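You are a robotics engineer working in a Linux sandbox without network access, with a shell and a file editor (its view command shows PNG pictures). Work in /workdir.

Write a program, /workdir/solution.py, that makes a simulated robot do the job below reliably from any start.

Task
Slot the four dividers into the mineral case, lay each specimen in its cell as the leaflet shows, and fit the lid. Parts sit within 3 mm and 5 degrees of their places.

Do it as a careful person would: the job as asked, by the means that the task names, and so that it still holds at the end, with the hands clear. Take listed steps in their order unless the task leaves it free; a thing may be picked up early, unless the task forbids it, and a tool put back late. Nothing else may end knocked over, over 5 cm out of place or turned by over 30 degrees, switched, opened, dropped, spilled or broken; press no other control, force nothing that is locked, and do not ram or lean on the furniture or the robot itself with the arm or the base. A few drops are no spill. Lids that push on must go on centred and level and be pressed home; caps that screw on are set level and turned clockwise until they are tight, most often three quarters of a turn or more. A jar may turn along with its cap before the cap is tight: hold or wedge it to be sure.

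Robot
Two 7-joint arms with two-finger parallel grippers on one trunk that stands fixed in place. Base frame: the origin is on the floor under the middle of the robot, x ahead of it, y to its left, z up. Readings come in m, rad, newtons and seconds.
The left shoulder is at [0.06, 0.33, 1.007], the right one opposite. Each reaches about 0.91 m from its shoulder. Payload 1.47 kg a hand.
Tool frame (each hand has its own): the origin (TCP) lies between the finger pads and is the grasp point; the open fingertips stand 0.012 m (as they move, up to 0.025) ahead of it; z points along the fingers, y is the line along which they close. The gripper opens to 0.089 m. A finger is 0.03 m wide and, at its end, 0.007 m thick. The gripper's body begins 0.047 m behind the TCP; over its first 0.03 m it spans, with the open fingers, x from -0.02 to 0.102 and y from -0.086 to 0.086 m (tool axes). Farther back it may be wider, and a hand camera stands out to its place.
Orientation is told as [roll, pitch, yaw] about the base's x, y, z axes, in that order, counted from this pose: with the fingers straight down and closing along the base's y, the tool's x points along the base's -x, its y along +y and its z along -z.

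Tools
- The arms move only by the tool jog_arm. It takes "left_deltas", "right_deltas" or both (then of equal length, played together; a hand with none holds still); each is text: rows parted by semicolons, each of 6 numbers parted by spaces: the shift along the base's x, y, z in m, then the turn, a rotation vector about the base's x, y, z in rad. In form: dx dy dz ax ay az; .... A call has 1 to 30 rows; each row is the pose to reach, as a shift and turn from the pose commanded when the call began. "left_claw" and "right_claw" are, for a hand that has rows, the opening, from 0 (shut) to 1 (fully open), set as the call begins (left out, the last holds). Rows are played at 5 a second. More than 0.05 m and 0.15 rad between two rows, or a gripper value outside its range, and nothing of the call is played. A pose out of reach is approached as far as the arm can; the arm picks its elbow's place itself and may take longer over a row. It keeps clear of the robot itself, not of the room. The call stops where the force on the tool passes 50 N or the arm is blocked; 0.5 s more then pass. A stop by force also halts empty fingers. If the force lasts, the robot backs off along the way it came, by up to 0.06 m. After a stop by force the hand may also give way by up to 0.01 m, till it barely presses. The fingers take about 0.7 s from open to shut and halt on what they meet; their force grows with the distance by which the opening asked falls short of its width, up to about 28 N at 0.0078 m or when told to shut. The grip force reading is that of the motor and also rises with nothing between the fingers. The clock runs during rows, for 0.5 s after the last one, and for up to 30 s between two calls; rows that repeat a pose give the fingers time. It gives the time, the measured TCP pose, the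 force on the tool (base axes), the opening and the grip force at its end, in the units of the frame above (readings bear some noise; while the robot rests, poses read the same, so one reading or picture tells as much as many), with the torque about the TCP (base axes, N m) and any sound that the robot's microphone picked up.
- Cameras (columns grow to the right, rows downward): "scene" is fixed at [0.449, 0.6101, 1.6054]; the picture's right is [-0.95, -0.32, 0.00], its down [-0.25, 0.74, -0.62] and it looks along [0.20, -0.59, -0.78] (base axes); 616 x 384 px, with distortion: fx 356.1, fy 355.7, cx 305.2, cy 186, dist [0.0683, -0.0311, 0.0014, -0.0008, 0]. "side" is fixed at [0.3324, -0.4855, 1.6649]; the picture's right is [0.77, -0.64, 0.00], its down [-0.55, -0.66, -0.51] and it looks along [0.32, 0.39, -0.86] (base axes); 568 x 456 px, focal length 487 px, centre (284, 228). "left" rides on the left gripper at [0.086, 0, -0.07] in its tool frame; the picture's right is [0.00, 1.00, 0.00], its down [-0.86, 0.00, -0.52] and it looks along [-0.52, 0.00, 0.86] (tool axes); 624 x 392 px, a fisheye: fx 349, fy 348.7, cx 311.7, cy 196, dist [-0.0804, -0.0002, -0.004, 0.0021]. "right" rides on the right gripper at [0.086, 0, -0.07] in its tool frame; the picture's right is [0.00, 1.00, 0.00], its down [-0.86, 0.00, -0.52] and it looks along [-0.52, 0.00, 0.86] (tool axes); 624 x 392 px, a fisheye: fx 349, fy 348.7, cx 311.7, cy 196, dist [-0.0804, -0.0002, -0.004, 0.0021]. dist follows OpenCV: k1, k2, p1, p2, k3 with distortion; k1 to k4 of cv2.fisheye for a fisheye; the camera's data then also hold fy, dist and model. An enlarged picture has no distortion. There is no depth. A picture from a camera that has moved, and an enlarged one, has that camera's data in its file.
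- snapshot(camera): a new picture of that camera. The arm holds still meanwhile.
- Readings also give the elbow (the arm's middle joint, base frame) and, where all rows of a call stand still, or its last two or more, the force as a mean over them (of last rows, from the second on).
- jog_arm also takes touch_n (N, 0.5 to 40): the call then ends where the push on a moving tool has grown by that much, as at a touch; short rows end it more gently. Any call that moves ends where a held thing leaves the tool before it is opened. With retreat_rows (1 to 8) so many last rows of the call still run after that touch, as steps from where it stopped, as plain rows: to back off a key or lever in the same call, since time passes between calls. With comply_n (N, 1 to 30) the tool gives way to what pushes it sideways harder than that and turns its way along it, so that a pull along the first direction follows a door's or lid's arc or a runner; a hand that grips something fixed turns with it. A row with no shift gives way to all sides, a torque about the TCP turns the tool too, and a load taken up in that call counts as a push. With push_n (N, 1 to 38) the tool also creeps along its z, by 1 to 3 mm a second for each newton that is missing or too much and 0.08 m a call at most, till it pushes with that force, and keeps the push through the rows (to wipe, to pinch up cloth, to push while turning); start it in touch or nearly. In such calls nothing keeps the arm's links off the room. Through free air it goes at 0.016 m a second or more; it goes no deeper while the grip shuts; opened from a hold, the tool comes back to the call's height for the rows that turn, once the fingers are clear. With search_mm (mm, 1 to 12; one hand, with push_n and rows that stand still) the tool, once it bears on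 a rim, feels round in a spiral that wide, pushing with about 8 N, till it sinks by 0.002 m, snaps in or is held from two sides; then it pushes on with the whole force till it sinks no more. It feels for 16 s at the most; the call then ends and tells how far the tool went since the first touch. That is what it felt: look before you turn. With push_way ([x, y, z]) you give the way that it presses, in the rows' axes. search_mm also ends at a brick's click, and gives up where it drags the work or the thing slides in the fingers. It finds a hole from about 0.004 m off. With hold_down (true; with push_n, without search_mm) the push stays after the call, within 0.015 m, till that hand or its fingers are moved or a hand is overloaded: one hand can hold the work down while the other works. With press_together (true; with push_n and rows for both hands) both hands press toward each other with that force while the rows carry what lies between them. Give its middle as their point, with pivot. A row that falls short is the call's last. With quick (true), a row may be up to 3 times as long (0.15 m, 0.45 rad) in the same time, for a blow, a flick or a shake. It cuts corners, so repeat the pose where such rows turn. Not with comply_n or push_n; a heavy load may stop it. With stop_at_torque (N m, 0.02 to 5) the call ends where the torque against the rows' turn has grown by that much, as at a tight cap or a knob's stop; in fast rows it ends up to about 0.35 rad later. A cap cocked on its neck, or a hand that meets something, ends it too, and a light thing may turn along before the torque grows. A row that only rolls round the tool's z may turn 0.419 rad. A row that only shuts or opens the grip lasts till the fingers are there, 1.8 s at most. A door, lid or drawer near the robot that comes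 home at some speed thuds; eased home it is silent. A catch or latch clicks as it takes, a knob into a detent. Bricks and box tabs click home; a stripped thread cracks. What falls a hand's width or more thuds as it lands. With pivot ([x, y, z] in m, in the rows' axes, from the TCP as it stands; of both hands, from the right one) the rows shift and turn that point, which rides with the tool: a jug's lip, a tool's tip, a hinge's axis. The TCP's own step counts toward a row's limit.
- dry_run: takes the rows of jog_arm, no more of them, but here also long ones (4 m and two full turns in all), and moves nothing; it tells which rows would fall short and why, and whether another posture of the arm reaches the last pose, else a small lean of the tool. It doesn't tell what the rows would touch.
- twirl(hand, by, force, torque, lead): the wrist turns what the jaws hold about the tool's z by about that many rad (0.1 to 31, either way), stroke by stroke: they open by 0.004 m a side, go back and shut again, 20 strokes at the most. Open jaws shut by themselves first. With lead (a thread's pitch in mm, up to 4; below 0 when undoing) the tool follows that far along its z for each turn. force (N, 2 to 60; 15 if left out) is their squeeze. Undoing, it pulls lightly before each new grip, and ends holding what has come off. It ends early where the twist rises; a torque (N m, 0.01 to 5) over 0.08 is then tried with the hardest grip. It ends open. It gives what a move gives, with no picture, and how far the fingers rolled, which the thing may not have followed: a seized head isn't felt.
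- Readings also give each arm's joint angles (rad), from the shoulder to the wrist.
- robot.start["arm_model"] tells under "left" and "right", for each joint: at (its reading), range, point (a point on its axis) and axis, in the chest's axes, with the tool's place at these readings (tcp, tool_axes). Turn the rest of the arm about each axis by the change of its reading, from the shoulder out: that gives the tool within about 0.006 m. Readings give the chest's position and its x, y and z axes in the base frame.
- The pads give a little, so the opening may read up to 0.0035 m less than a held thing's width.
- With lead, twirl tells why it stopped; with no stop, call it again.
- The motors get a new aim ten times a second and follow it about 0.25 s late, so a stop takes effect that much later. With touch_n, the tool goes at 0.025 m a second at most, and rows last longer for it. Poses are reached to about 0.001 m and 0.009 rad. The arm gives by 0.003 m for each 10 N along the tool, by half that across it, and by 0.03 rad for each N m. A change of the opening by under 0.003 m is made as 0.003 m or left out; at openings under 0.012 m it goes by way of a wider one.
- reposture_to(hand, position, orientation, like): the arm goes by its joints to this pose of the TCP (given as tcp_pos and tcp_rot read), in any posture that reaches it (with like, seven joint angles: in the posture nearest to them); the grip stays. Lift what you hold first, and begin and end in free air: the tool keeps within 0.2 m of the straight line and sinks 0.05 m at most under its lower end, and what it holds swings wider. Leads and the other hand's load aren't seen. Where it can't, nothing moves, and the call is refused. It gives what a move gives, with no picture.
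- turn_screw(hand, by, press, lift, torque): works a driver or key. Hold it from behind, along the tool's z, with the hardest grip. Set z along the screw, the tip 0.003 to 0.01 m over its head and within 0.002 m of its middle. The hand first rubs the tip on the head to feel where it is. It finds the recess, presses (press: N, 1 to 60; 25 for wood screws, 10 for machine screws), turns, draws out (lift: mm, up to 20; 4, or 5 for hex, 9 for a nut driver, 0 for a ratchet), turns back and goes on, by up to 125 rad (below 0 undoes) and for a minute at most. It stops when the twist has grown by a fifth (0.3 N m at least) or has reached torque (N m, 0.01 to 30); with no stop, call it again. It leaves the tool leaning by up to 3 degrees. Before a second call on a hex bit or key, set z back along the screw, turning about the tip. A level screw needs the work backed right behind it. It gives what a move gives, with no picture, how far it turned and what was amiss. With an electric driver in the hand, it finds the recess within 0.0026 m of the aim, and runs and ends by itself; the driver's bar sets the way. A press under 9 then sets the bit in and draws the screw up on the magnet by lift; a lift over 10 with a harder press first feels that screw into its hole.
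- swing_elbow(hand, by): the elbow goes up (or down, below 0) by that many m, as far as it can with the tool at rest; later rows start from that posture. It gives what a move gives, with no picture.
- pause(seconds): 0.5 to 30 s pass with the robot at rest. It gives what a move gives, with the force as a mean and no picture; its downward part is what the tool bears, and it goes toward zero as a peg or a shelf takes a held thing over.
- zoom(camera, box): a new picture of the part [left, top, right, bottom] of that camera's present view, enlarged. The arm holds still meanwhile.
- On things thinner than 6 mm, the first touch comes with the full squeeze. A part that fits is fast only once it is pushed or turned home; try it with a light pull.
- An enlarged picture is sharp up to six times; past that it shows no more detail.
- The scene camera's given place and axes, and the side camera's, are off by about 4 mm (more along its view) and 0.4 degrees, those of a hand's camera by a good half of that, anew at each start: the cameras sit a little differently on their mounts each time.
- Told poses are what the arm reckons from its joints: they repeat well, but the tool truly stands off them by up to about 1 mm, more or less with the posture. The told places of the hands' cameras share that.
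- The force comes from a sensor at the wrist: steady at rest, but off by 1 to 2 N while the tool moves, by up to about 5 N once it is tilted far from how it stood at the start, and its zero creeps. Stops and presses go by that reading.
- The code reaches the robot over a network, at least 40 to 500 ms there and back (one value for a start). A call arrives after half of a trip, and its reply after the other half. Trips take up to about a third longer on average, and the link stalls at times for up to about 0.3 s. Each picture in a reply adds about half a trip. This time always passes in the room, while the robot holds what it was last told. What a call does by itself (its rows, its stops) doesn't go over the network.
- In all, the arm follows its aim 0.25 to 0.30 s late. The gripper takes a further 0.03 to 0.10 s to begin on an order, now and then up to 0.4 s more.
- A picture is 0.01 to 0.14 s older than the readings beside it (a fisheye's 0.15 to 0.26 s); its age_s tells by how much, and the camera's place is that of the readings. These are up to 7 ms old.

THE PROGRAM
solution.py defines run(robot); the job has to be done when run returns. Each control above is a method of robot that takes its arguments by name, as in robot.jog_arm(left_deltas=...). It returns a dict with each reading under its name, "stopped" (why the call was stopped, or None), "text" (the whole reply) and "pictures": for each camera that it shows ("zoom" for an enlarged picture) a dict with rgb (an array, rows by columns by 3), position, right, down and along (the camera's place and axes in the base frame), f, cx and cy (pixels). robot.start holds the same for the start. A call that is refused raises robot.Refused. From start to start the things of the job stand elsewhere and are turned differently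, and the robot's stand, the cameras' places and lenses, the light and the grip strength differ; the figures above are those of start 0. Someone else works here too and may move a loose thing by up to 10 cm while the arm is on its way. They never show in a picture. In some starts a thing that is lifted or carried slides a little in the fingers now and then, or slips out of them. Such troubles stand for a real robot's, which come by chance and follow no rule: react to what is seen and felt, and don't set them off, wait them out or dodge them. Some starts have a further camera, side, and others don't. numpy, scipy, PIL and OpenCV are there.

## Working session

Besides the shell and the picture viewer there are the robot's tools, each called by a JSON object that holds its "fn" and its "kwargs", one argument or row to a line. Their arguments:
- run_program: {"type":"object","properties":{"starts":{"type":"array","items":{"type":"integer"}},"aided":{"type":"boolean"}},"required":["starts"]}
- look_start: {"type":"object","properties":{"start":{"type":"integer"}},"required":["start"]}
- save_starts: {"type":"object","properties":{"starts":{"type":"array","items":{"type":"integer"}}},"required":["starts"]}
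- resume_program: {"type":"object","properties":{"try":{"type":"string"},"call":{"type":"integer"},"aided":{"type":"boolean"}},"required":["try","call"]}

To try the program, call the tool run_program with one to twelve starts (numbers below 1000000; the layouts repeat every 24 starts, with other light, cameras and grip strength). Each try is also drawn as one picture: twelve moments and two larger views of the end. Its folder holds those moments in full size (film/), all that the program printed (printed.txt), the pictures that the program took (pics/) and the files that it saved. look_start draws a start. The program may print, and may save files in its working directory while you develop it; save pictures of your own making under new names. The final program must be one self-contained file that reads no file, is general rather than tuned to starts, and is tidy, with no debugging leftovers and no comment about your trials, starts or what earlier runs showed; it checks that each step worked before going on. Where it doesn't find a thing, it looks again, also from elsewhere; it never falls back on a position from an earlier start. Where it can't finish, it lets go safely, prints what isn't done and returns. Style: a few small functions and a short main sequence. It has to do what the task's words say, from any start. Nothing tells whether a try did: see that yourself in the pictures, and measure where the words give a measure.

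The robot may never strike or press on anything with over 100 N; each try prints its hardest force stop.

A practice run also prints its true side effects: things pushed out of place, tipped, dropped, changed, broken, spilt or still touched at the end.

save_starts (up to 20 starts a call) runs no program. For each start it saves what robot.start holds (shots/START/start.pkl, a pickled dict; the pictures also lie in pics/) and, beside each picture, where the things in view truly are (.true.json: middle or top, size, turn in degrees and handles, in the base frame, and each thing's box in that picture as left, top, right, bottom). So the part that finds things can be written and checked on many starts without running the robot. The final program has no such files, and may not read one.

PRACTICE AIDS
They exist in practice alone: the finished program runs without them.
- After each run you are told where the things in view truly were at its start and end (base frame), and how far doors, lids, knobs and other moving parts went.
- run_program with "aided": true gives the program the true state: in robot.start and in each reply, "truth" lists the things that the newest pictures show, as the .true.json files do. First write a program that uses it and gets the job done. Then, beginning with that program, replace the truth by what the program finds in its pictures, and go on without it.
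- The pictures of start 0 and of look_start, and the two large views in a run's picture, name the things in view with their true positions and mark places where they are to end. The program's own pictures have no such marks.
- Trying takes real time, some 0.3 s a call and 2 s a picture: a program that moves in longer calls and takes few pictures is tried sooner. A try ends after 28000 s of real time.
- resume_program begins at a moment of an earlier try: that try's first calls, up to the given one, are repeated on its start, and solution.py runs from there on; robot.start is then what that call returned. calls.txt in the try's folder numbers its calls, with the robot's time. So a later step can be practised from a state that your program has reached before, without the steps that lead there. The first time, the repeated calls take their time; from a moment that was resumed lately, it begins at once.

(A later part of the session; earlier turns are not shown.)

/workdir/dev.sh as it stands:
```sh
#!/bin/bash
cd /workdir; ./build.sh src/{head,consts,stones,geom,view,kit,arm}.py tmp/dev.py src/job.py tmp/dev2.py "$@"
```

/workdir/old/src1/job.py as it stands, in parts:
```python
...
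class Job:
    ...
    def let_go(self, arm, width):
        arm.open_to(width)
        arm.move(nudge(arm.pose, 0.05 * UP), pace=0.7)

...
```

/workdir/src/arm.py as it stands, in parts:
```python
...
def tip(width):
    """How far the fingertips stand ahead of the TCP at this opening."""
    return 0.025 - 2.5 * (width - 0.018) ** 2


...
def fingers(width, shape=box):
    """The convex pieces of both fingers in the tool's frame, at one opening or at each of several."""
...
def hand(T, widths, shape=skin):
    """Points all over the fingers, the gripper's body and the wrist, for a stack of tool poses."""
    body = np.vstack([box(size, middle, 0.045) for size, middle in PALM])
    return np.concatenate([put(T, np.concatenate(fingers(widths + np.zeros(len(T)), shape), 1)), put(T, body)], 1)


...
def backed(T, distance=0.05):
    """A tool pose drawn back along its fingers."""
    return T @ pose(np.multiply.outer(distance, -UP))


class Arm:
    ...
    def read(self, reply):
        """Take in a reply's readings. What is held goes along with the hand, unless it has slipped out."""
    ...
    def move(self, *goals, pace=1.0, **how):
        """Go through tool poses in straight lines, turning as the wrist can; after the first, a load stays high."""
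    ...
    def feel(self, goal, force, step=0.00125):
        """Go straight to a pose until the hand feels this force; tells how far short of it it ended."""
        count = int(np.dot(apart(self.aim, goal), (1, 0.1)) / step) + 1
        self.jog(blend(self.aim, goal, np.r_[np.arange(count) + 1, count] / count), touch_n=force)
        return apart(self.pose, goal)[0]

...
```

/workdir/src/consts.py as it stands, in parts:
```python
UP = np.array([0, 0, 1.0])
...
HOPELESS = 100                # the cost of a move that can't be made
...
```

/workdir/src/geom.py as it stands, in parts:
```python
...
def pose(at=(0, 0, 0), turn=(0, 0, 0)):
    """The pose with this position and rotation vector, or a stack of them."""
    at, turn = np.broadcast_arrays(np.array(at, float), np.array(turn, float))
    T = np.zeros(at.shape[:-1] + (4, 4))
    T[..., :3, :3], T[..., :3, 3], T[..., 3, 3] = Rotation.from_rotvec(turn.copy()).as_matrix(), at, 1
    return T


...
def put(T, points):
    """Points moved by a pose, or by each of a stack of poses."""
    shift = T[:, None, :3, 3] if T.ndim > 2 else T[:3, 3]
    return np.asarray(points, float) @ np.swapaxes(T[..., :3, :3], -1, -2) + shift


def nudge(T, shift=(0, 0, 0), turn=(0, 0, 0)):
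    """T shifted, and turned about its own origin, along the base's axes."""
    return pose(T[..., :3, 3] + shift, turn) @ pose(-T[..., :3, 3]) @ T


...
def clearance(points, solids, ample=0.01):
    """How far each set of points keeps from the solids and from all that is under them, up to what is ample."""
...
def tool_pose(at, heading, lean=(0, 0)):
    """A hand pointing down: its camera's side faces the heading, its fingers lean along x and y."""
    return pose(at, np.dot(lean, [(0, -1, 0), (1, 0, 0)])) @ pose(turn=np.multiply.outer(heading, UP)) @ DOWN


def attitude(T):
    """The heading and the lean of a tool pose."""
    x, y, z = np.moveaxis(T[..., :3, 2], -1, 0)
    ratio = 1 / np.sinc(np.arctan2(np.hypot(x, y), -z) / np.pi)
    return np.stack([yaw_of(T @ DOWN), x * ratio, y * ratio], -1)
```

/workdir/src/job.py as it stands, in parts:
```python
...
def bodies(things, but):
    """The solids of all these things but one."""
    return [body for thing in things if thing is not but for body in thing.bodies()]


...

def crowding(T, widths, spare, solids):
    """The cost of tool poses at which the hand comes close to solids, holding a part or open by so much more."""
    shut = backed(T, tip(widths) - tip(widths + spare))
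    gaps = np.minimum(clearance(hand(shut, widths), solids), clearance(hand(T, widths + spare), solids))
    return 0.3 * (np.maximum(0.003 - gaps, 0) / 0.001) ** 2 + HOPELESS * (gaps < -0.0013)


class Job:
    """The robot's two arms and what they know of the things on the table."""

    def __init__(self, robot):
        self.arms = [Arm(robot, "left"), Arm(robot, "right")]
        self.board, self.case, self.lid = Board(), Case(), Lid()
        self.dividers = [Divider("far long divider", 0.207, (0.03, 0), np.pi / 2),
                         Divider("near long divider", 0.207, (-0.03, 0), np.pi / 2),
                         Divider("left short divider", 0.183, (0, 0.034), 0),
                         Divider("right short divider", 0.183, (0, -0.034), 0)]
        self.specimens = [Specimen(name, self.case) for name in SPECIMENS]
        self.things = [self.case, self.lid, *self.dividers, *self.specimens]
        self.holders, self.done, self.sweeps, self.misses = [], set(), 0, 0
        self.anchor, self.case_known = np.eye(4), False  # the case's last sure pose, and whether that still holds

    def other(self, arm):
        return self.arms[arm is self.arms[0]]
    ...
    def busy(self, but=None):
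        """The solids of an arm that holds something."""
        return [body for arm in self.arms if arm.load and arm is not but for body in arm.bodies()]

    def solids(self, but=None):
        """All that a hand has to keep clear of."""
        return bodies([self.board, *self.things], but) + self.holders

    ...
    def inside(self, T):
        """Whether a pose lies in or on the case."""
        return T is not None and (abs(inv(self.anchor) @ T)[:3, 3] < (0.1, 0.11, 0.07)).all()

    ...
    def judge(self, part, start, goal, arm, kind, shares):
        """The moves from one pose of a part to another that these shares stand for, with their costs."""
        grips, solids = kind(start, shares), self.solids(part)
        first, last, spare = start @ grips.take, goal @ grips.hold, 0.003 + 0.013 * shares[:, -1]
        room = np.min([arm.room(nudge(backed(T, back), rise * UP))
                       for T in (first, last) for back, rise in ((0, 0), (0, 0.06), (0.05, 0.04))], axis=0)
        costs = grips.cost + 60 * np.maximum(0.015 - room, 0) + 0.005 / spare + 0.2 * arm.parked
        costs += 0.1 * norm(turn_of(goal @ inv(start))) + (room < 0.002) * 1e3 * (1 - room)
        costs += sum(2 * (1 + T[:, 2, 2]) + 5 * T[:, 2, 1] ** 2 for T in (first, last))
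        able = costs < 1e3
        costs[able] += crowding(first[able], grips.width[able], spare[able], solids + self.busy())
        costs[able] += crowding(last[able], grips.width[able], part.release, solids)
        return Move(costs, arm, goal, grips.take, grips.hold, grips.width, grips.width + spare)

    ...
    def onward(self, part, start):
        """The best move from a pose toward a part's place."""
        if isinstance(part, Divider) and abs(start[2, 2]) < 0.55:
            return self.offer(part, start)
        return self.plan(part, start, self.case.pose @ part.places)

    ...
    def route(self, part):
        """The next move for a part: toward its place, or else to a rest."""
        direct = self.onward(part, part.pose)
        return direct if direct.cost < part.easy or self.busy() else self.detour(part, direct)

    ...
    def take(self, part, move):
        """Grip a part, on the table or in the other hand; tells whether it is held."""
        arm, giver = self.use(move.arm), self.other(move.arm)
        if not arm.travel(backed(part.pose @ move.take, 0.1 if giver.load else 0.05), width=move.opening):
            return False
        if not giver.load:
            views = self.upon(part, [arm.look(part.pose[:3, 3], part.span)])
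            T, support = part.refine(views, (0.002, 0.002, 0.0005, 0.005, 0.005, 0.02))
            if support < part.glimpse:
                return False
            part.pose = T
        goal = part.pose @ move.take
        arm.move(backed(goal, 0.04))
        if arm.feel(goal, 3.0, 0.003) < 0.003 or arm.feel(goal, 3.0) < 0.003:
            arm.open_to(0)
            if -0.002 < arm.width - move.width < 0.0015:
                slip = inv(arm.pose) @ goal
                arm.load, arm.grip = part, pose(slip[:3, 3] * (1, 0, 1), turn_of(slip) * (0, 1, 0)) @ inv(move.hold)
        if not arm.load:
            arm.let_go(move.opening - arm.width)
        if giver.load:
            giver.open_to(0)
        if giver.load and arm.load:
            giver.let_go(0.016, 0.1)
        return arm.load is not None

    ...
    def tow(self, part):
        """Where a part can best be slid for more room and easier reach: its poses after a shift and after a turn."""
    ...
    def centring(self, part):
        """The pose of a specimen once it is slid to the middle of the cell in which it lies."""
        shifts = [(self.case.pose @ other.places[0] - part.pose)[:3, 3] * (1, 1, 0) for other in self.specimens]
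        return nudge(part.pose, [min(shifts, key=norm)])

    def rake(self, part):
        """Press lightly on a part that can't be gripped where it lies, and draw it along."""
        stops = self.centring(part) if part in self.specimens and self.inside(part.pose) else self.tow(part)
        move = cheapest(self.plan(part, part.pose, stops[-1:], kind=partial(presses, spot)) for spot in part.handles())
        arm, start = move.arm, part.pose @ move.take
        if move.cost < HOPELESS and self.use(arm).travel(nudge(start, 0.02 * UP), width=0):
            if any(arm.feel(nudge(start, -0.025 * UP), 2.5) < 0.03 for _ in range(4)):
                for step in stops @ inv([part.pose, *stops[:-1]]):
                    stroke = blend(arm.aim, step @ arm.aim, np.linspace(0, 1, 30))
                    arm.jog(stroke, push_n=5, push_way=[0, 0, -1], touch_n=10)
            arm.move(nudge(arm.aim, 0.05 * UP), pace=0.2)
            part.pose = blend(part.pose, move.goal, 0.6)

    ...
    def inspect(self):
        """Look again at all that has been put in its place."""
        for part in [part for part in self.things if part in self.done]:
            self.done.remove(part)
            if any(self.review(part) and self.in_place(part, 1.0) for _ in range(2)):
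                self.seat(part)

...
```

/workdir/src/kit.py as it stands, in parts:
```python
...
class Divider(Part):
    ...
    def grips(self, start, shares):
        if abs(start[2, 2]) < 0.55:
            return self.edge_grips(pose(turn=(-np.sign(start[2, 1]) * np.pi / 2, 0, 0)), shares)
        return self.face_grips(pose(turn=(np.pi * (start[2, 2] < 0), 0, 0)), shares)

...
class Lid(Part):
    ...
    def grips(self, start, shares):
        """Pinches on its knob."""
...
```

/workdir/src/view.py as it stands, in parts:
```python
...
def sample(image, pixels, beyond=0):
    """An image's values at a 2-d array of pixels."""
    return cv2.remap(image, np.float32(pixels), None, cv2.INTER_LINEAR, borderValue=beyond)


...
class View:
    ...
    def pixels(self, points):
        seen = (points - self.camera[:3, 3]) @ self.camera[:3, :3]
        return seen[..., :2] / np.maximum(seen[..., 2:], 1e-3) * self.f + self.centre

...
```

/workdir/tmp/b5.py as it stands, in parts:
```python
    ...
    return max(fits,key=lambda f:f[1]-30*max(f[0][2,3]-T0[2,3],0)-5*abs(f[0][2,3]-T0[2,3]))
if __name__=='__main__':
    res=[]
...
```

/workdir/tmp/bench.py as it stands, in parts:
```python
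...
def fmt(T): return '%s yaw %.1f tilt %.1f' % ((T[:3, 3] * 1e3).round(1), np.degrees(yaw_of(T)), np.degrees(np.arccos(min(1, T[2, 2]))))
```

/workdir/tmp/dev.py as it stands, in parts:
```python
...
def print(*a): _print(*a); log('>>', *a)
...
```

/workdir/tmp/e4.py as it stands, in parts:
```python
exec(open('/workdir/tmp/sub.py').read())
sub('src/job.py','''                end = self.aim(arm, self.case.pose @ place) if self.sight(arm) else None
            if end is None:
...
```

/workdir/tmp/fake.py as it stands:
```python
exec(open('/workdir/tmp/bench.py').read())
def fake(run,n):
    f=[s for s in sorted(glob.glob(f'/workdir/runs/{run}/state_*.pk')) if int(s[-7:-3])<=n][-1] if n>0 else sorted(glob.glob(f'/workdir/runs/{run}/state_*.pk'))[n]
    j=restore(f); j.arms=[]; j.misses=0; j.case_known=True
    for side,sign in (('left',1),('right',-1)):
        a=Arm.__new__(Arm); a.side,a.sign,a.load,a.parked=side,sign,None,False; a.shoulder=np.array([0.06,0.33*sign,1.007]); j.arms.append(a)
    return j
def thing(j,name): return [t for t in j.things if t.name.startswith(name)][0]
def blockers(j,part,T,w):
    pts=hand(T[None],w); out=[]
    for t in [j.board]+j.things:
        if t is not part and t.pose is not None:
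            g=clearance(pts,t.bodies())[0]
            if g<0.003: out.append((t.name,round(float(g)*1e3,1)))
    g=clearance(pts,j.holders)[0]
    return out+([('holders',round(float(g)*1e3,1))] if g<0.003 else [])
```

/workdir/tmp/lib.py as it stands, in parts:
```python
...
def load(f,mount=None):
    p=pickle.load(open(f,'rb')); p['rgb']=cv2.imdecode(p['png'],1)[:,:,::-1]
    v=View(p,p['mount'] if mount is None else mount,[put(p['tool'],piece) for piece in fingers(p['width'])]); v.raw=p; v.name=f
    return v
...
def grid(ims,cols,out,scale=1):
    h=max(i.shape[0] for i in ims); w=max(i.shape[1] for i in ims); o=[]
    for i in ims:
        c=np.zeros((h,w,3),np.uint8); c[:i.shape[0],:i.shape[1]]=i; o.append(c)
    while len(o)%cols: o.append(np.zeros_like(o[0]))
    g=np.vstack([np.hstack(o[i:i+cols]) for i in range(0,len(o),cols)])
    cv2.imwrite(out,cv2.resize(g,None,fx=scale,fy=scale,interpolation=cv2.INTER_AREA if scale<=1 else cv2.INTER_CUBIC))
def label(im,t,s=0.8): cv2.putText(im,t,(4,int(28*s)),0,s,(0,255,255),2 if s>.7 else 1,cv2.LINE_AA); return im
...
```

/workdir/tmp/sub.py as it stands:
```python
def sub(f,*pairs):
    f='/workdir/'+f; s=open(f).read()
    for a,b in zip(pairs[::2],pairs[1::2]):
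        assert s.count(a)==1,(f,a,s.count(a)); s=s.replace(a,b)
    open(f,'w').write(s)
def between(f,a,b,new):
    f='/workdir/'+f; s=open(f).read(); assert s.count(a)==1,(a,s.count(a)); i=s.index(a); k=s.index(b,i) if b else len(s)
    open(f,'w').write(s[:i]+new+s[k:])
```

```bash
cd /workdir; cp -r src old/src12; python3 - <<'EOF'
exec(open('/workdir/tmp/sub.py').read())
between('src/job.py','def crowding(','class Job:','''def crowding(T, widths, spare, *groups):
    """The cost of tool poses at which the hand nears each group of solids, holding a part or open by so much more."""
    points = np.concatenate([hand(backed(T, tip(widths) - tip(widths + spare)), widths), hand(T, widths + spare)], 1)
    gaps = np.array([clearance(points, solids) for solids in groups])
    return (0.3 * (np.maximum(0.003 - gaps, 0) / 0.001) ** 2 + HOPELESS * (gaps < -0.0013)).sum(0)


''')
sub('src/job.py','''        grips, solids = kind(start, shares), self.solids(part)
''','''        grips, ground, solids = kind(start, shares), self.board.bodies(), bodies(self.things, part) + self.holders
''','''        able = costs < 1e3
        costs[able] += crowding(first[able], grips.width[able], spare[able], solids + self.busy())
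        costs[able] += crowding(last[able], grips.width[able], part.release, solids)
''','''        costs += sum(5 * (norm(first[:, :3, 3] - point, axis=1) < 0.012) for point in self.fumbles)
        able = costs < 1e3
        costs[able] += crowding(first[able], grips.width[able], spare[able], ground, solids + self.busy())
        costs[able] += crowding(last[able], grips.width[able], part.release, ground + solids)
''','''        self.anchor, self.case_known = np.eye(4), False  # the case's last sure pose, and whether that still holds
''','''        self.anchor, self.case_known = np.eye(4), False  # the case's last sure pose, and whether that still holds
        self.fumbles = []                                # where grips have failed since a part was last moved
''','''        if not arm.load:
            arm.let_go(move.opening - arm.width)
''','''        self.fumbles = [] if arm.load else self.fumbles + [goal[:3, 3]]
        if not arm.load:
            arm.let_go(move.opening - arm.width)
''','''        stops = self.centring(part) if part in self.specimens and self.inside(part.pose) else self.tow(part)
''','''        self.fumbles = []
        stops = self.centring(part) if part in self.specimens and self.inside(part.pose) else self.tow(part)
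''','''            if any(arm.feel(nudge(start, -0.025 * UP), 2.5) < 0.03 for _ in range(4)):
''','''            if any(arm.feel(nudge(start, -0.025 * UP), force) < 0.03 for force in (2.5, 4, 6, 9)):
''','''        """Look again at all that has been put in its place."""
        for part in [part for part in self.things if part in self.done]:
            self.done.remove(part)
''','''        """Look again at all that has been put into the case."""
        for part in [part for part in self.dividers + self.specimens if self.inside(part.pose)]:
            self.done.discard(part)
''')
EOF
sed -i 's/j.misses=0; j.case_known=True/j.misses=0; j.case_known=True; j.fumbles=[]/' tmp/fake.py
cat > tmp/o61c.py <<'EOF'
exec(open('/workdir/tmp/fake.py').read())
run='037_start61'; j=fake(run,44); d=j.dividers[0]
for k in range(4):
    m=j.route(d); T=d.pose@m.take; print(m.arm.side,round(m.cost,1),T[:3,3].round(4),attitude(T).round(2),round(m.opening,4),blockers(j,d,T,m.opening)); j.fumbles.append(T[:3,3])
EOF
python3 tmp/o61c.py; cat tmp/mkres.py tmp/x1.py; grep -n "c53 \|c54 \|c55 " runs/037_start61/log.txt | cut -c1-80; sed -n 52,56p runs/037_start61/calls.txt | cut -c1-150
```

```text
left 18.3 [0.6006 0.3557 0.7727] [-1.49  0.   -0.01] 0.0292 [('board', -1.3), ('lid', 1.6)]
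left 18.8 [0.6017 0.3422 0.7727] [-1.49  0.   -0.  ] 0.0278 [('board', -1.3), ('lid', 1.2)]
left 20.6 [0.6027 0.3298 0.7733] [-1.49 -0.    0.04] 0.0276 [('board', -1.2), ('lid', 0.3)]
left 23.4 [0.6005 0.3554 0.7727] [-1.49  0.    0.  ] 0.0281 [('board', -1.3), ('lid', 2.1)]
"""mkres.py RUN:CALL ...: writes tmp/res.py with the job states of those runs at those calls"""
import sys,re,glob,pickle,base64
S={}
for a in sys.argv[1:]:
    run,call=a.split(':'); call=int(call); txt=open(f'/workdir/runs/{run}/log.txt').read()
    looks=[int(m[2]) for m in re.finditer(r'c(\d+) look (\d+)',txt) if int(m[1])<=call]
    f=[s for s in sorted(glob.glob(f'/workdir/runs/{run}/state_*.pk')) if int(s[-7:-3])<=max(looks)][-1]
    st=pickle.load(open(f,'rb')); st.pop('truth')
    t=[float(m[2]) for m in re.finditer(r'c(\d+) t(\d+) ',txt) if int(m[1])<=call][-1]
    print(f,t,st['seated']); S[t]=st
open('/workdir/tmp/res.py','w').write('''
import base64
_STATES = pickle.loads(base64.b64decode(%r))
class _Robot:
    def __init__(self, robot):
        self._r = robot; self.start = dict(robot.start)
        for k, v in robot.pause(seconds=0.5).items(): self.start[k] = v
        self.start['pictures'] = {s: robot.snapshot(camera=s)['pictures'][s] for s in ('left', 'right')}
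    def __getattr__(self, k): return getattr(self._r, k)
def resumed(robot):
    job = Job(_Robot(robot)); _STATE = _STATES[min(_STATES, key=lambda t: abs(t - job.arms[0].robot.start['time_s']))]
    for t in job.things + [job.board]: t.pose = _STATE[t.name]
    for a, m in zip(job.arms, _STATE['mounts']): a.mount = m
    job.holders = _STATE['holders'][:8]; job.case_known = True; job.anchor = job.case.pose
    for t in job.things:
        if t.name in _STATE['seated']: job.seat(t)
    return job
'''%base64.b64encode(pickle.dumps(S)))

_BUDGET[0] = 330
def run(robot):
    job = resumed(robot)
    part = next(t for t in job.dividers + job.specimens + [job.lid] if t not in job.done)
    print(part.name, job.install(part))
    job.finish()
70:   c53 t178 l 14 [0.7048 0.0571 0.8344] [-1.57 -0.   -0.09] err [-105.6  243.
72:   c54 t181 l 11 [0.6353 0.2451 0.9154] [-1.16 -0.11  0.06] err [ 0.1 -0.7 -0
73:   c55 look 21 meas_farlongd
52 175.5 s jog_arm
53 177.6 s jog_arm
54 181.0 s jog_arm
55 181.2 s zoom
56 188.1 s jog_arm
```

```bash
cd /workdir; python3 tmp/mkres.py 037_start61:53 037_start66:194 && ./dev.sh tmp/res.py tmp/x1.py
```

```text
/workdir/runs/037_start61/state_0019.pk 178.0 []
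/workdir/runs/037_start66/state_0058.pk 563.0 ['near long divider', 'left short divider', 'far long divider']
```

{"fn": "resume_program", "kwargs": {
  "try": "037_start61",
  "call": 53
}}

```text
start 61: the program ran to its end; ended at 402 s after 65 calls; force stops 0; side effects: none; picture: runs/038_start61/film.png
truly, at the start (base frame, m): mineral case middle [0.674, 0.055, 0.767], turned -90.0 degrees; long divider middle [0.55, 0.32, 0.76], turned -90.0 degrees; short divider middle [0.77, -0.21, 0.76], turned -90.0 degrees; long divider middle [0.59, 0.32, 0.76], turned -90.0 degrees; short divider middle [0.81, -0.21, 0.76], turned -90.0 degrees; jasper specimen middle [0.617, -0.253, 0.759], turned 57.0 degrees; malachite specimen middle [0.605, -0.151, 0.759], turned 165.0 degrees; quartz specimen middle [0.73, -0.265, 0.759], turned 139.0 degrees; sodalite specimen middle [0.699, -0.329, 0.759], turned -86.0 degrees; sulphur specimen middle [0.697, -0.149, 0.759], turned 126.0 degrees; amethyst specimen middle [0.563, -0.282, 0.759], turned -102.0 degrees; rhodonite specimen middle [0.563, -0.21, 0.759], turned -104.0 degrees; obsidian specimen middle [0.756, -0.354, 0.751], turned -115.0 degrees; calcite specimen middle [0.588, -0.354, 0.751], turned -22.0 degrees; glazed case lid middle [0.73, 0.325, 0.764], turned -90.0 degrees; blue craft board middle [0.685, 0.055, 0.748], turned -90.0 degrees
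truly, at the end (base frame, m): mineral case middle [0.674, 0.055, 0.767], turned -90.0 degrees; long divider middle [0.55, 0.32, 0.76], turned -90.0 degrees; short divider middle [0.77, -0.21, 0.76], turned -90.0 degrees; long divider middle [0.705, 0.055, 0.768], turned -90.0 degrees; short divider middle [0.81, -0.21, 0.76], turned -90.0 degrees; jasper specimen middle [0.617, -0.253, 0.759], turned 57.0 degrees; malachite specimen middle [0.605, -0.151, 0.759], turned 165.0 degrees; quartz specimen middle [0.73, -0.265, 0.759], turned 139.0 degrees; sodalite specimen middle [0.699, -0.329, 0.759], turned -86.0 degrees; sulphur specimen middle [0.697, -0.149, 0.759], turned 126.0 degrees; amethyst specimen middle [0.563, -0.282, 0.759], turned -102.0 degrees; rhodonite specimen middle [0.563, -0.21, 0.759], turned -104.0 degrees; obsidian specimen middle [0.756, -0.354, 0.751], turned -115.0 degrees; calcite specimen middle [0.588, -0.354, 0.751], turned -22.0 degrees; glazed case lid middle [0.73, 0.325, 0.764], turned -90.0 degrees
far long divider True
```

{"fn": "resume_program", "kwargs": {
  "try": "037_start66",
  "call": 194
}}

```text
start 66: the program ran to its end; ended at 1149 s after 170 calls; force stops 0; side effects: none; picture: runs/039_start66/film.png
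truly, at the start (base frame, m): mineral case middle [0.674, 0.005, 0.767], turned -90.0 degrees; long divider middle [0.55, 0.27, 0.76], turned -90.0 degrees; short divider middle [0.77, -0.26, 0.76], turned -90.0 degrees; long divider middle [0.59, 0.27, 0.76], turned -90.0 degrees; short divider middle [0.81, -0.26, 0.76], turned -90.0 degrees; jasper specimen middle [0.734, -0.397, 0.755], turned 17.0 degrees; malachite specimen middle [0.564, -0.185, 0.759], turned -63.0 degrees; quartz specimen middle [0.701, -0.259, 0.759], turned -107.0 degrees; sodalite specimen middle [0.571, -0.358, 0.759], turned -154.0 degrees; sulphur specimen middle [0.66, -0.407, 0.751], turned 54.0 degrees; amethyst specimen middle [0.643, -0.341, 0.759], turned -139.0 degrees; rhodonite specimen middle [0.563, -0.26, 0.759], turned -104.0 degrees; obsidian specimen middle [0.642, -0.201, 0.759], turned 152.0 degrees; calcite specimen middle [0.632, -0.26, 0.759], turned -107.0 degrees; glazed case lid middle [0.73, 0.275, 0.764], turned -90.0 degrees; blue craft board middle [0.685, 0.005, 0.748], turned -90.0 degrees
truly, at the end (base frame, m): mineral case middle [0.668, 0.007, 0.767], turned -90.0 degrees; long divider middle [0.639, 0.007, 0.768], turned -91.0 degrees; short divider middle [0.669, 0.041, 0.768], turned 180.0 degrees; long divider middle [0.699, 0.007, 0.768], turned -91.0 degrees; short divider middle [0.809, -0.278, 0.75], turned -69.0 degrees; jasper specimen middle [0.734, -0.397, 0.755], turned 16.0 degrees; malachite specimen middle [0.556, -0.183, 0.759], turned -63.0 degrees; quartz specimen middle [0.693, -0.259, 0.759], turned -108.0 degrees; sodalite specimen middle [0.563, -0.356, 0.759], turned -155.0 degrees; sulphur specimen middle [0.66, -0.407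, 0.751], turned 54.0 degrees; amethyst specimen middle [0.635, -0.34, 0.759], turned -139.0 degrees; rhodonite specimen middle [0.555, -0.258, 0.759], turned -104.0 degrees; obsidian specimen middle [0.634, -0.199, 0.759], turned 152.0 degrees; calcite specimen middle [0.624, -0.258, 0.759], turned -107.0 degrees; glazed case lid middle [0.727, 0.276, 0.764], turned -91.0 degrees
right short divider False
```

```bash
cd /workdir; grep -E "^(MEASURE|RAKE|TAKE|ROUTE)|push_n" runs/039_start66/log.txt | sed -E 's/ q \[[^]]*\]//; s/ M \[[^]]*\]//; s/right short divider//; s/\{.push_n[^}]*\}//; s/stopped in (row [0-9]+).*/\1/' | cut -c1-170; cat > tmp/o66.py <<'EOF'
exec(open('/workdir/tmp/fake.py').read())
run=sys.argv[1]; fs=sorted(glob.glob(f'runs/{run}/*meas_*.pkl')); ims=[]
for k in range(0,len(fs),3):
    g=[load(f) for f in fs[k:k+3]]
    v=min(g,key=lambda v:v.camera[0,3]*-1)
    # rectify to the board plane
    xs,ys=np.meshgrid(np.arange(0.90,0.68,-0.0007),np.arange(-0.10,-0.48,-0.0007),indexing='ij')
    P=np.dstack([xs,ys,0*xs+0.751]); im=sample(np.float32(bgr(v)),v.pixels(P)).astype(np.uint8); ims.append(label(im,str(k//3)))
grid(ims,3,'tmp/v1.png',0.8)
EOF
python3 tmp/o66.py 039_start66
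```

```text
MEASURE  True [ 833.8 -263.2  750.2] yaw -84.8 tilt 89.9   (2s)
ROUTE  right REST [0.637 0.    0.87 ] cost 1047.7 w 24.0+13.5 take [-1.48  0.09  0.02] hold [ 0.01 -0.02  0.79] (0s)
RAKE  [ 833.  -225.3  750.2] yaw -101.4 tilt 89.9 (7s)
MEASURE  True [ 833.8 -262.9  750.1] yaw -84.9 tilt 90.2   (2s)
ROUTE  right REST [0.637 0.    0.87 ] cost 1049.2 w 24.0+14.7 take [-1.48  0.09  0.02] hold [ 0.   -0.01  0.79] (0s)
RAKE  [ 830.9 -236.5  750.1] yaw -103.5 tilt 90.2 (7s)
MEASURE  True [ 833.9 -263.1  750. ] yaw -84.8 tilt 90.0   (2s)
ROUTE  right REST [0.637 0.    0.87 ] cost 1048.1 w 24.0+15.9 take [1.66 0.09 0.01] hold [3.14 0.   0.79] (0s)
RAKE  [ 828.6 -218.1  750. ] yaw -101.7 tilt 90.0 (7s)
MEASURE  True [ 833.7 -263.5  750.1] yaw -84.9 tilt 90.1   (2s)
ROUTE  right REST [0.637 0.    0.87 ] cost 1048.5 w 24.0+15.0 take [1.66 0.09 0.01] hold [-3.14 -0.01  0.79] (0s)
RAKE  [ 833.7 -234.   750.1] yaw -103.5 tilt 90.1 (8s)
MEASURE  True [ 833.9 -263.   749.9] yaw -84.8 tilt 90.3   (2s)
ROUTE  right REST [0.637 0.    0.87 ] cost 1049.8 w 24.0+14.7 take [1.66 0.08 0.01] hold [-3.14 -0.    0.79] (0s)
RAKE  [ 832.8 -212.   749.9] yaw -100.4 tilt 90.3 (7s)
MEASURE  True [ 833.9 -263.   750.5] yaw -84.9 tilt 90.1   (2s)
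ROUTE  right REST [0.637 0.    0.87 ] cost 1048.9 w 24.0+12.4 take [1.66 0.09 0.02] hold [-3.14 -0.01  0.79] (0s)
RAKE  [ 831.8 -227.1  750.5] yaw -100.5 tilt 90.1 (7s)
MEASURE  True [ 833.6 -263.3  750. ] yaw -84.9 tilt 90.2   (2s)
ROUTE  right REST [0.637 0.    0.87 ] cost 1048.9 w 24.0+16.0 take [-1.48  0.08  0.02] hold [ 0.01 -0.01  0.79] (0s)
RAKE  [ 834.1 -219.9  750. ] yaw -102.5 tilt 90.2 (7s)
MEASURE  True [ 833.9 -263.2  750.1] yaw -84.9 tilt 90.1   (2s)
ROUTE  right REST [0.637 0.    0.87 ] cost 1048.9 w 24.0+15.8 take [-1.48  0.09  0.02] hold [ 0.01 -0.01  0.79] (0s)
RAKE  [ 831.6 -221.9  750.1] yaw -101.3 tilt 90.1 (7s)
MEASURE  True [ 833.8 -263.3  750.1] yaw -84.8 tilt 90.2   (2s)
ROUTE  right REST [0.637 0.    0.87 ] cost 1049.1 w 24.0+16.0 take [-1.48  0.09  0.01] hold [ 0.   -0.    0.79] (0s)
RAKE  [ 828.3 -325.4  750.1] yaw -107.4 tilt 90.2 (7s)
MEASURE  True [ 833.6 -263.2  750.3] yaw -84.8 tilt 90.4   (2s)
ROUTE  right REST [0.637 0.    0.87 ] cost 1049.8 w 24.0+15.9 take [-1.48  0.08  0.01] hold [ 0.   -0.    0.79] (0s)
RAKE  [ 831.9 -227.1  750.3] yaw -103.3 tilt 90.4 (7s)
MEASURE  True [ 833.9 -263.3  749.8] yaw -84.8 tilt 90.1   (2s)
ROUTE  right REST [0.637 0.    0.87 ] cost 1048.6 w 24.0+15.1 take [-1.48  0.09  0.01] hold [ 0.   -0.    0.79] (0s)
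   c151 t1079 r 30 [ 0.8308 -0.2312  0.7791] [0.06 0.35 0.02] err [ 1.7  2.1 -0.2] [ 4. -4. -0.] F [-0.9, 2.1, 5.0] w 0.0 22.2   
   c152 t1086 r 30 [ 0.8026 -0.2345  0.7789] [0.49 0.31 0.17] err [ 0.4 -0.9  0.2] [-8. -9. -1.] F [2.1, 0.9, 4.8] w 0.0 22.2   
RAKE  [ 831.5 -285.2  749.8] yaw -70.0 tilt 90.1 (8s)
MEASURE  True [ 817.1 -302.5  750.3] yaw -74.2 tilt 90.1   (2s)
ROUTE  right REST [0.637 0.    0.87 ] cost 131.6 w 24.0+7.8 take [-1.3   0.14 -0.16] hold [-0.08  0.22  0.77] (1s)
   c164 t1135 r 30 [ 0.6971 -0.1253  0.7773] [-0.13  0.21 -0.03] err [ 74.9 -75.9   0.4] [-3. -9. -5.] F [-1.4, -0.2, 2.1] w 0.0 23.0  SHORT ["row 13
   c165 t1140 r 30 [ 0.7733 -0.1843  0.7774] [0.13 0.21 0.02] err [  0.7 -15.6   0.1] [ -14.  -12. -103.] F [0.4, -0.5, 0.6] w 0.0 22.6  SHORT ["row 22
RAKE  [ 751.  -235.8  750.3] yaw -65.2 tilt 90.1 (9s)
```

View /workdir/tmp/v1.png

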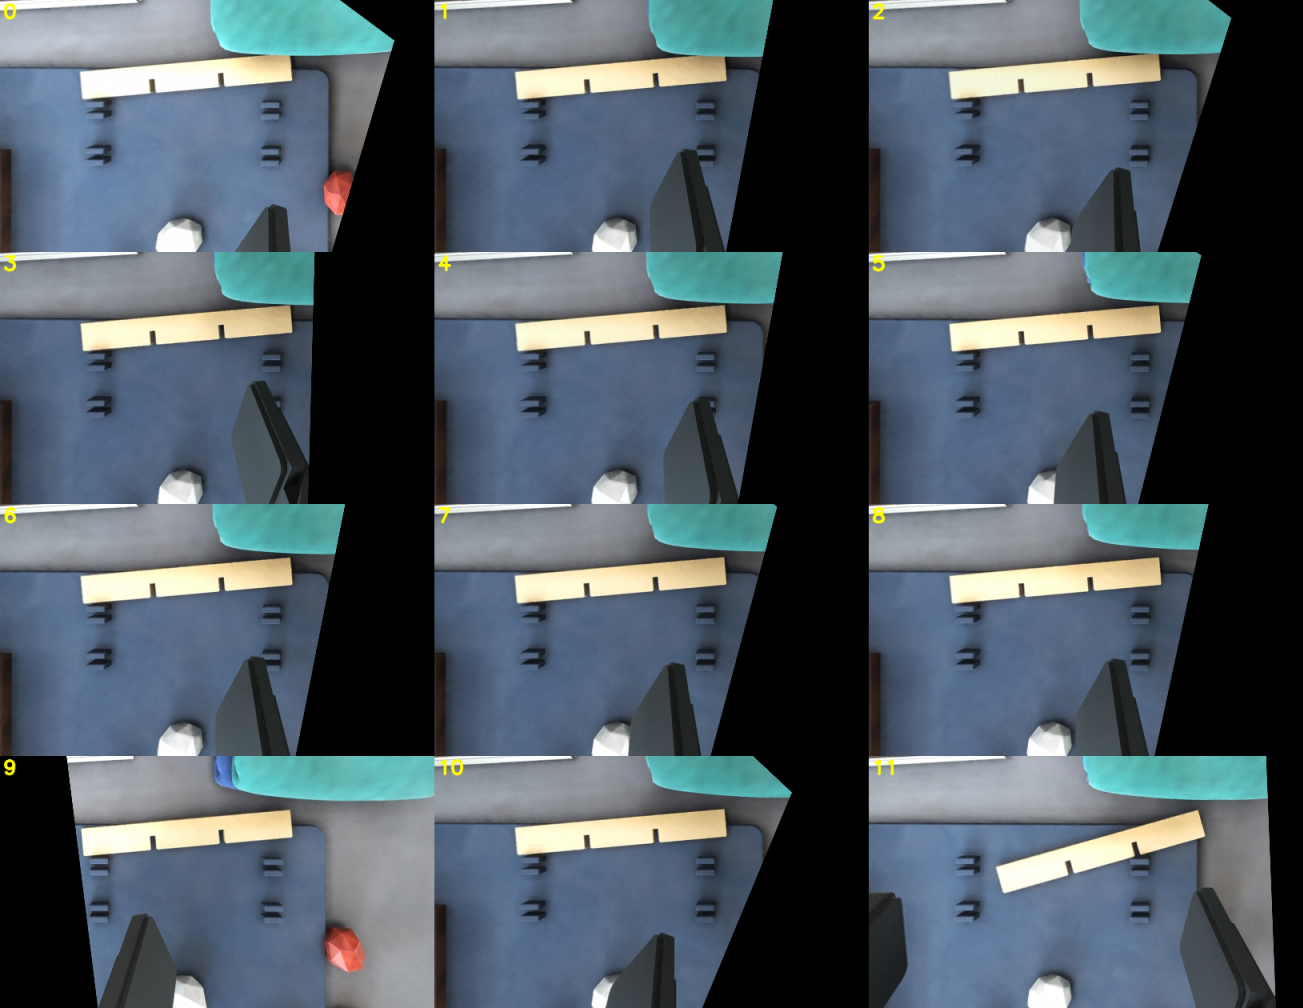

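```bash
cd /workdir; grep -E "touch_n" runs/039_start66/log.txt | sed -E 's/ q \[[^]]*\]//; s/stopped in (row [0-9]+).*/\1/' | cut -c1-230 | sed -n '1,8p;33,44p'; python3 - <<'EOF'
exec(open('/workdir/tmp/fake.py').read())
fs=sorted(glob.glob('runs/039_start66/*meas_*.pkl'))[:3]; ims=[]
for f in fs:
    v=load(f); im=bgr(v); T=tool_pose((0.8441,-0.333,0.7993),0.01,(0.36,0))
    for c in fingers(0.0)[0::3]: cv2.polylines(im,[cv2.convexHull(np.int32(v.pixels(put(T,c))))],True,(0,0,255),1)
    ims.append(im)
grid(ims,3,'tmp/v1.png',0.7)
EOF
```

```text
   c10 t599 r 38 [ 0.8449 -0.3338  0.755 ] [-0.09  0.35 -0.04] err [-0.  -0.2 44.7] [ 5. -0. -0.] F [-1.0, 0.3, 0.2] w 0.0 22.8 {'touch_n': 2.5} M [-0.07, -0.11, 0.02] SHORT ["row 4
   c11 t601 r 37 [ 0.8449 -0.3338  0.755 ] [-0.09  0.35 -0.04] err [-0.  -0.2 43.8] [ 5. -0. -0.] F [-0.6, 0.0, 0.2] w 0.0 23.1 {'touch_n': 4} M [-0.04, -0.08, 0.02] SHORT ["row 5
   c12 t603 r 36 [ 0.8449 -0.3338  0.755 ] [-0.09  0.35 -0.04] err [ 0.1 -0.3 42.5] [ 5. -5.  0.] F [-0.6, 0.2, 0.4] w 0.0 22.9 {'touch_n': 6} M [-0.08, -0.13, 0.0] SHORT ["row 6
   c13 t606 r 35 [ 0.8449 -0.3338  0.755 ] [-0.09  0.35 -0.04] err [ 0.6 -0.2 39.6] [-2. -9. -0.] F [-0.2, -0.1, 1.2] w 0.0 23.1 {'touch_n': 9} M [-0.07, -0.12, 0.0] SHORT ["row 11
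   c24 t646 r 38 [ 0.8461 -0.3322  0.755 ] [0.04 0.34 0.01] err [-0.4 -0.2 44.4] [-3.  0.  3.] F [-0.8, 0.5, 0.4] w 0.0 19.9 {'touch_n': 2.5} M [-0.1, -0.05, -0.02] SHORT ["row 3
   c25 t648 r 37 [ 0.8461 -0.3322  0.755 ] [0.04 0.34 0.01] err [ 0.   0.  43.5] [-3.  0.  3.] F [-1.3, 0.6, 0.3] w 0.0 20.2 {'touch_n': 4} M [-0.1, -0.1, -0.02] SHORT ["row 5
   c26 t650 r 36 [ 0.8461 -0.3322  0.755 ] [0.04 0.34 0.01] err [ 0.6 -0.3 41.6] [-3.  0.  3.] F [-0.3, 0.4, 0.4] w 0.0 20.5 {'touch_n': 6} M [-0.07, -0.11, 0.0] SHORT ["row 7
   c27 t653 r 35 [ 0.8461 -0.3322  0.755 ] [0.04 0.34 0.01] err [ 0.6  0.  39.1] [-3. -7.  1.] F [-0.9, 0.1, 2.1] w 0.0 19.9 {'touch_n': 9} M [-0.09, -0.11, 0.01] SHORT ["row 11
   c122 t975 r 37 [ 0.8454 -0.3338  0.755 ] [-0.16  0.36 -0.06] err [ 0.  -0.4 39.4] [-2.  3. -1.] F [-0.5, 0.2, 0.0] w 0.0 22.7 {'touch_n': 2.5} M [-0.07, -0.09, 0.01] SHORT ["row 7
   c123 t976 r 33 [ 0.8454 -0.3338  0.755 ] [-0.16  0.36 -0.06] err [ 0.2 -0.1 39.1] [-2.  3. -1.] F [-1.0, 0.2, 0.1] w 0.0 22.8 {'touch_n': 4} M [-0.05, -0.08, 0.01] SHORT ["row 4
   c124 t979 r 33 [ 0.8454 -0.3338  0.755 ] [-0.16  0.36 -0.06] err [ 0.8 -0.2 37.8] [-2. -8. -0.] F [-0.7, 0.0, 0.4] w 0.0 22.6 {'touch_n': 6} M [-0.05, -0.11, 0.01] SHORT ["row 8
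   c125 t982 r 32 [ 0.8454 -0.3338  0.755 ] [-0.16  0.36 -0.06] err [ 1.2  0.1 35.5] [ 2. -9.  1.] F [-0.5, -0.1, 1.1] w 0.0 22.8 {'touch_n': 9} M [-0.06, -0.14, 0.0] SHORT ["row 11
   c136 t1022 r 38 [ 0.8453 -0.3326  0.7554] [0.16 0.37 0.06] err [-0.3  0.2 38.1] [-4. -2. -1.] F [-0.4, 0.2, 0.0] w 0.0 22.5 {'touch_n': 2.5} M [-0.06, -0.07, 0.0] SHORT ["row 8
   c137 t1024 r 32 [ 0.8453 -0.3326  0.7554] [0.16 0.37 0.06] err [-0.2  0.3 37.6] [-4. -1. -1.] F [-0.6, 0.3, 0.1] w 0.0 22.6 {'touch_n': 4} M [-0.07, -0.05, 0.0] SHORT ["row 4
   c138 t1026 r 31 [ 0.8453 -0.3326  0.7554] [0.16 0.37 0.06] err [ 0.3  0.2 36.7] [-3. -6.  1.] F [-0.5, 0.2, 0.4] w 0.0 22.9 {'touch_n': 6} M [-0.07, -0.05, -0.01] SHORT ["row 6
   c139 t1028 r 30 [ 0.8453 -0.3326  0.7554] [0.16 0.37 0.06] err [ 1.4  0.4 34.7] [-2. -5.  0.] F [-1.6, 0.1, 1.5] w 0.0 23.1 {'touch_n': 9} M [-0.06, -0.11, -0.02] SHORT ["row 11
   c150 t1072 r 38 [ 0.8349 -0.1948  0.7548] [0.06 0.35 0.02] err [ 0.1  0.5 24. ] [ 1.  2. -2.] F [-0.5, 0.3, 0.6] w 0.0 22.0 {'touch_n': 2.5} M [-0.09, -0.03, -0.01] SHORT ["row 21
   c151 t1079 r 30 [ 0.8308 -0.2312  0.7791] [0.06 0.35 0.02] err [ 1.7  2.1 -0.2] [ 4. -4. -0.] F [-0.9, 2.1, 5.0] w 0.0 22.2 {'push_n': 5, 'push_way': [0, 0, -1], 'touch_n': 10} M [-0.02, -0.04, -0.03]  
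   c152 t1086 r 30 [ 0.8026 -0.2345  0.7789] [0.49 0.31 0.17] err [ 0.4 -0.9  0.2] [-8. -9. -1.] F [2.1, 0.9, 4.8] w 0.0 22.2 {'push_n': 5, 'push_way': [0, 0, -1], 'touch_n': 10} M [-0.06, -0.06, 0.0]  
   c163 t1132 r 38 [ 0.8073 -0.2365  0.754 ] [-0.13  0.21 -0.03] err [ 0.2 -0.2 23.8] [-1.  2. -0.] F [0.0, 0.0, 0.2] w 0.0 22.4 {'touch_n': 2.5} M [-0.03, 0.01, 0.0] SHORT ["row 20
```

View /workdir/tmp/v1.png

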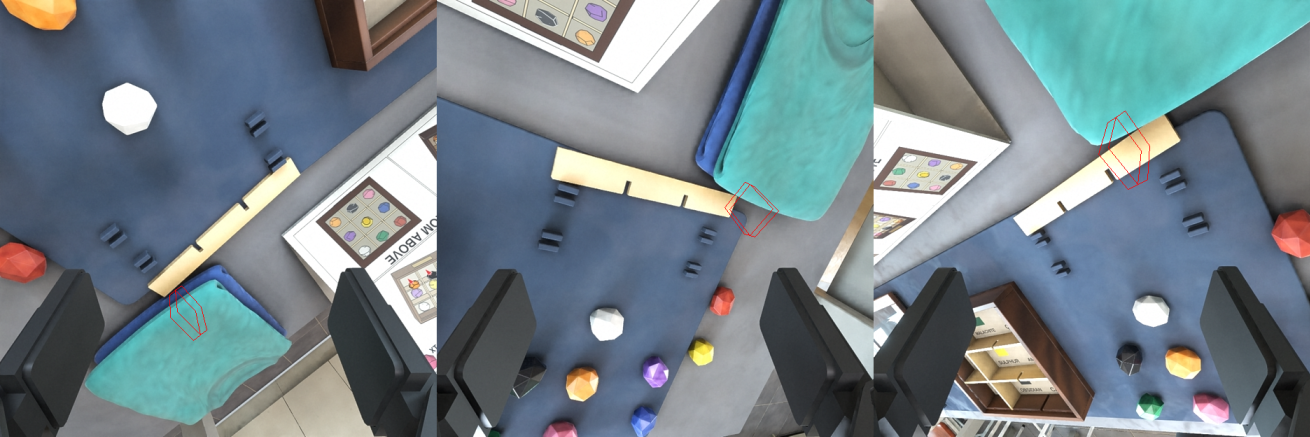

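```bash
cd /workdir; python3 - <<'EOF'
exec(open('/workdir/tmp/sub.py').read())
sub('src/job.py','''        self.fumbles = []
        stops = self.centring''','''        stops = self.centring''','''            if any(arm.feel(nudge(start, -0.025 * UP), force) < 0.03 for force in (2.5, 4, 6, 9)):
''','''            self.fumbles.append(start[:3, 3])
            if any(arm.feel(nudge(start, -0.025 * UP), 2.5) < 0.03 for _ in range(3)):
                self.fumbles.clear()
''','''axis=1) < 0.012) for point''','''axis=1) < 0.03) for point''','''# where grips have failed since a part was last moved''','''# where the fingers have failed since a part last moved''')
EOF
cat > tmp/tw.py <<'EOF'
exec(open('/workdir/tmp/fake.py').read())
def draw(j,d,stops,title,presses_=()):
    im=np.full((330,620,3),60,np.uint8); px=lambda p:np.int32(np.c_[(-(p[:,1]-cy)+0.31)*1000,(0.90-p[:,0]-dx)*1000])
    cy=d.pose[1,3]; dx=0 if d.pose[0,3]>0.7 else 0.13
    for s in j.solids(d)[4:]+[j.board.bodies()[0]]: cv2.polylines(im,[cv2.convexHull(px(s))],True,(200,200,200),1)
    cv2.polylines(im,[cv2.convexHull(px(d.bodies()[0]))],True,(0,255,255),2)
    for T in stops: cv2.polylines(im,[cv2.convexHull(px(put(T,d.solids[0])))],True,(0,255,0),1)
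    return label(im,title,0.6)
CASES=[('039_start66',3,'right'),('039_start66',36,'right'),('037_start61',22,'far'),('037_start61',37,'far'),('030_start30',18,'left'),('032_start35',0,'')]
if __name__=='__main__':
    ims=[]
    for run,n,name in CASES[:5]:
        j=fake(run,n); d=thing(j,name); T0=d.pose; S=[]; C=[]
        for k in range(6):
            st=j.tow(d); S.append(st[-1]); C.append(round(j.onward(d,st[-1]).cost))
        print(run,n,fmt(T0),C); ims.append(draw(j,d,S,f'{run} {n} {C}'))
    grid(ims,2,'tmp/v1.png')
EOF
timeout 500 python3 tmp/tw.py
```

```text
039_start66 3 [ 833.8 -263.2  750.2] yaw -84.8 tilt 89.9 [8, 21, 25, 22, 20, 25]
039_start66 36 [ 751.  -235.8  750.3] yaw -65.2 tilt 90.1 [16, 15, 16, 15, 15, 15]
037_start61 22 [589.6 320.9 759.5] yaw -90.0 tilt 0.9 [1, 0, 1, 1, 1, 1]
037_start61 37 [611.3 283.4 750.3] yaw -86.5 tilt 90.8 [16, 15, 16, 16, 16, 16]
030_start30 18 [ 857.4 -220.4  746.9] yaw 79.7 tilt 90.0 [6, 9, 8, 11, 9, 132]
```

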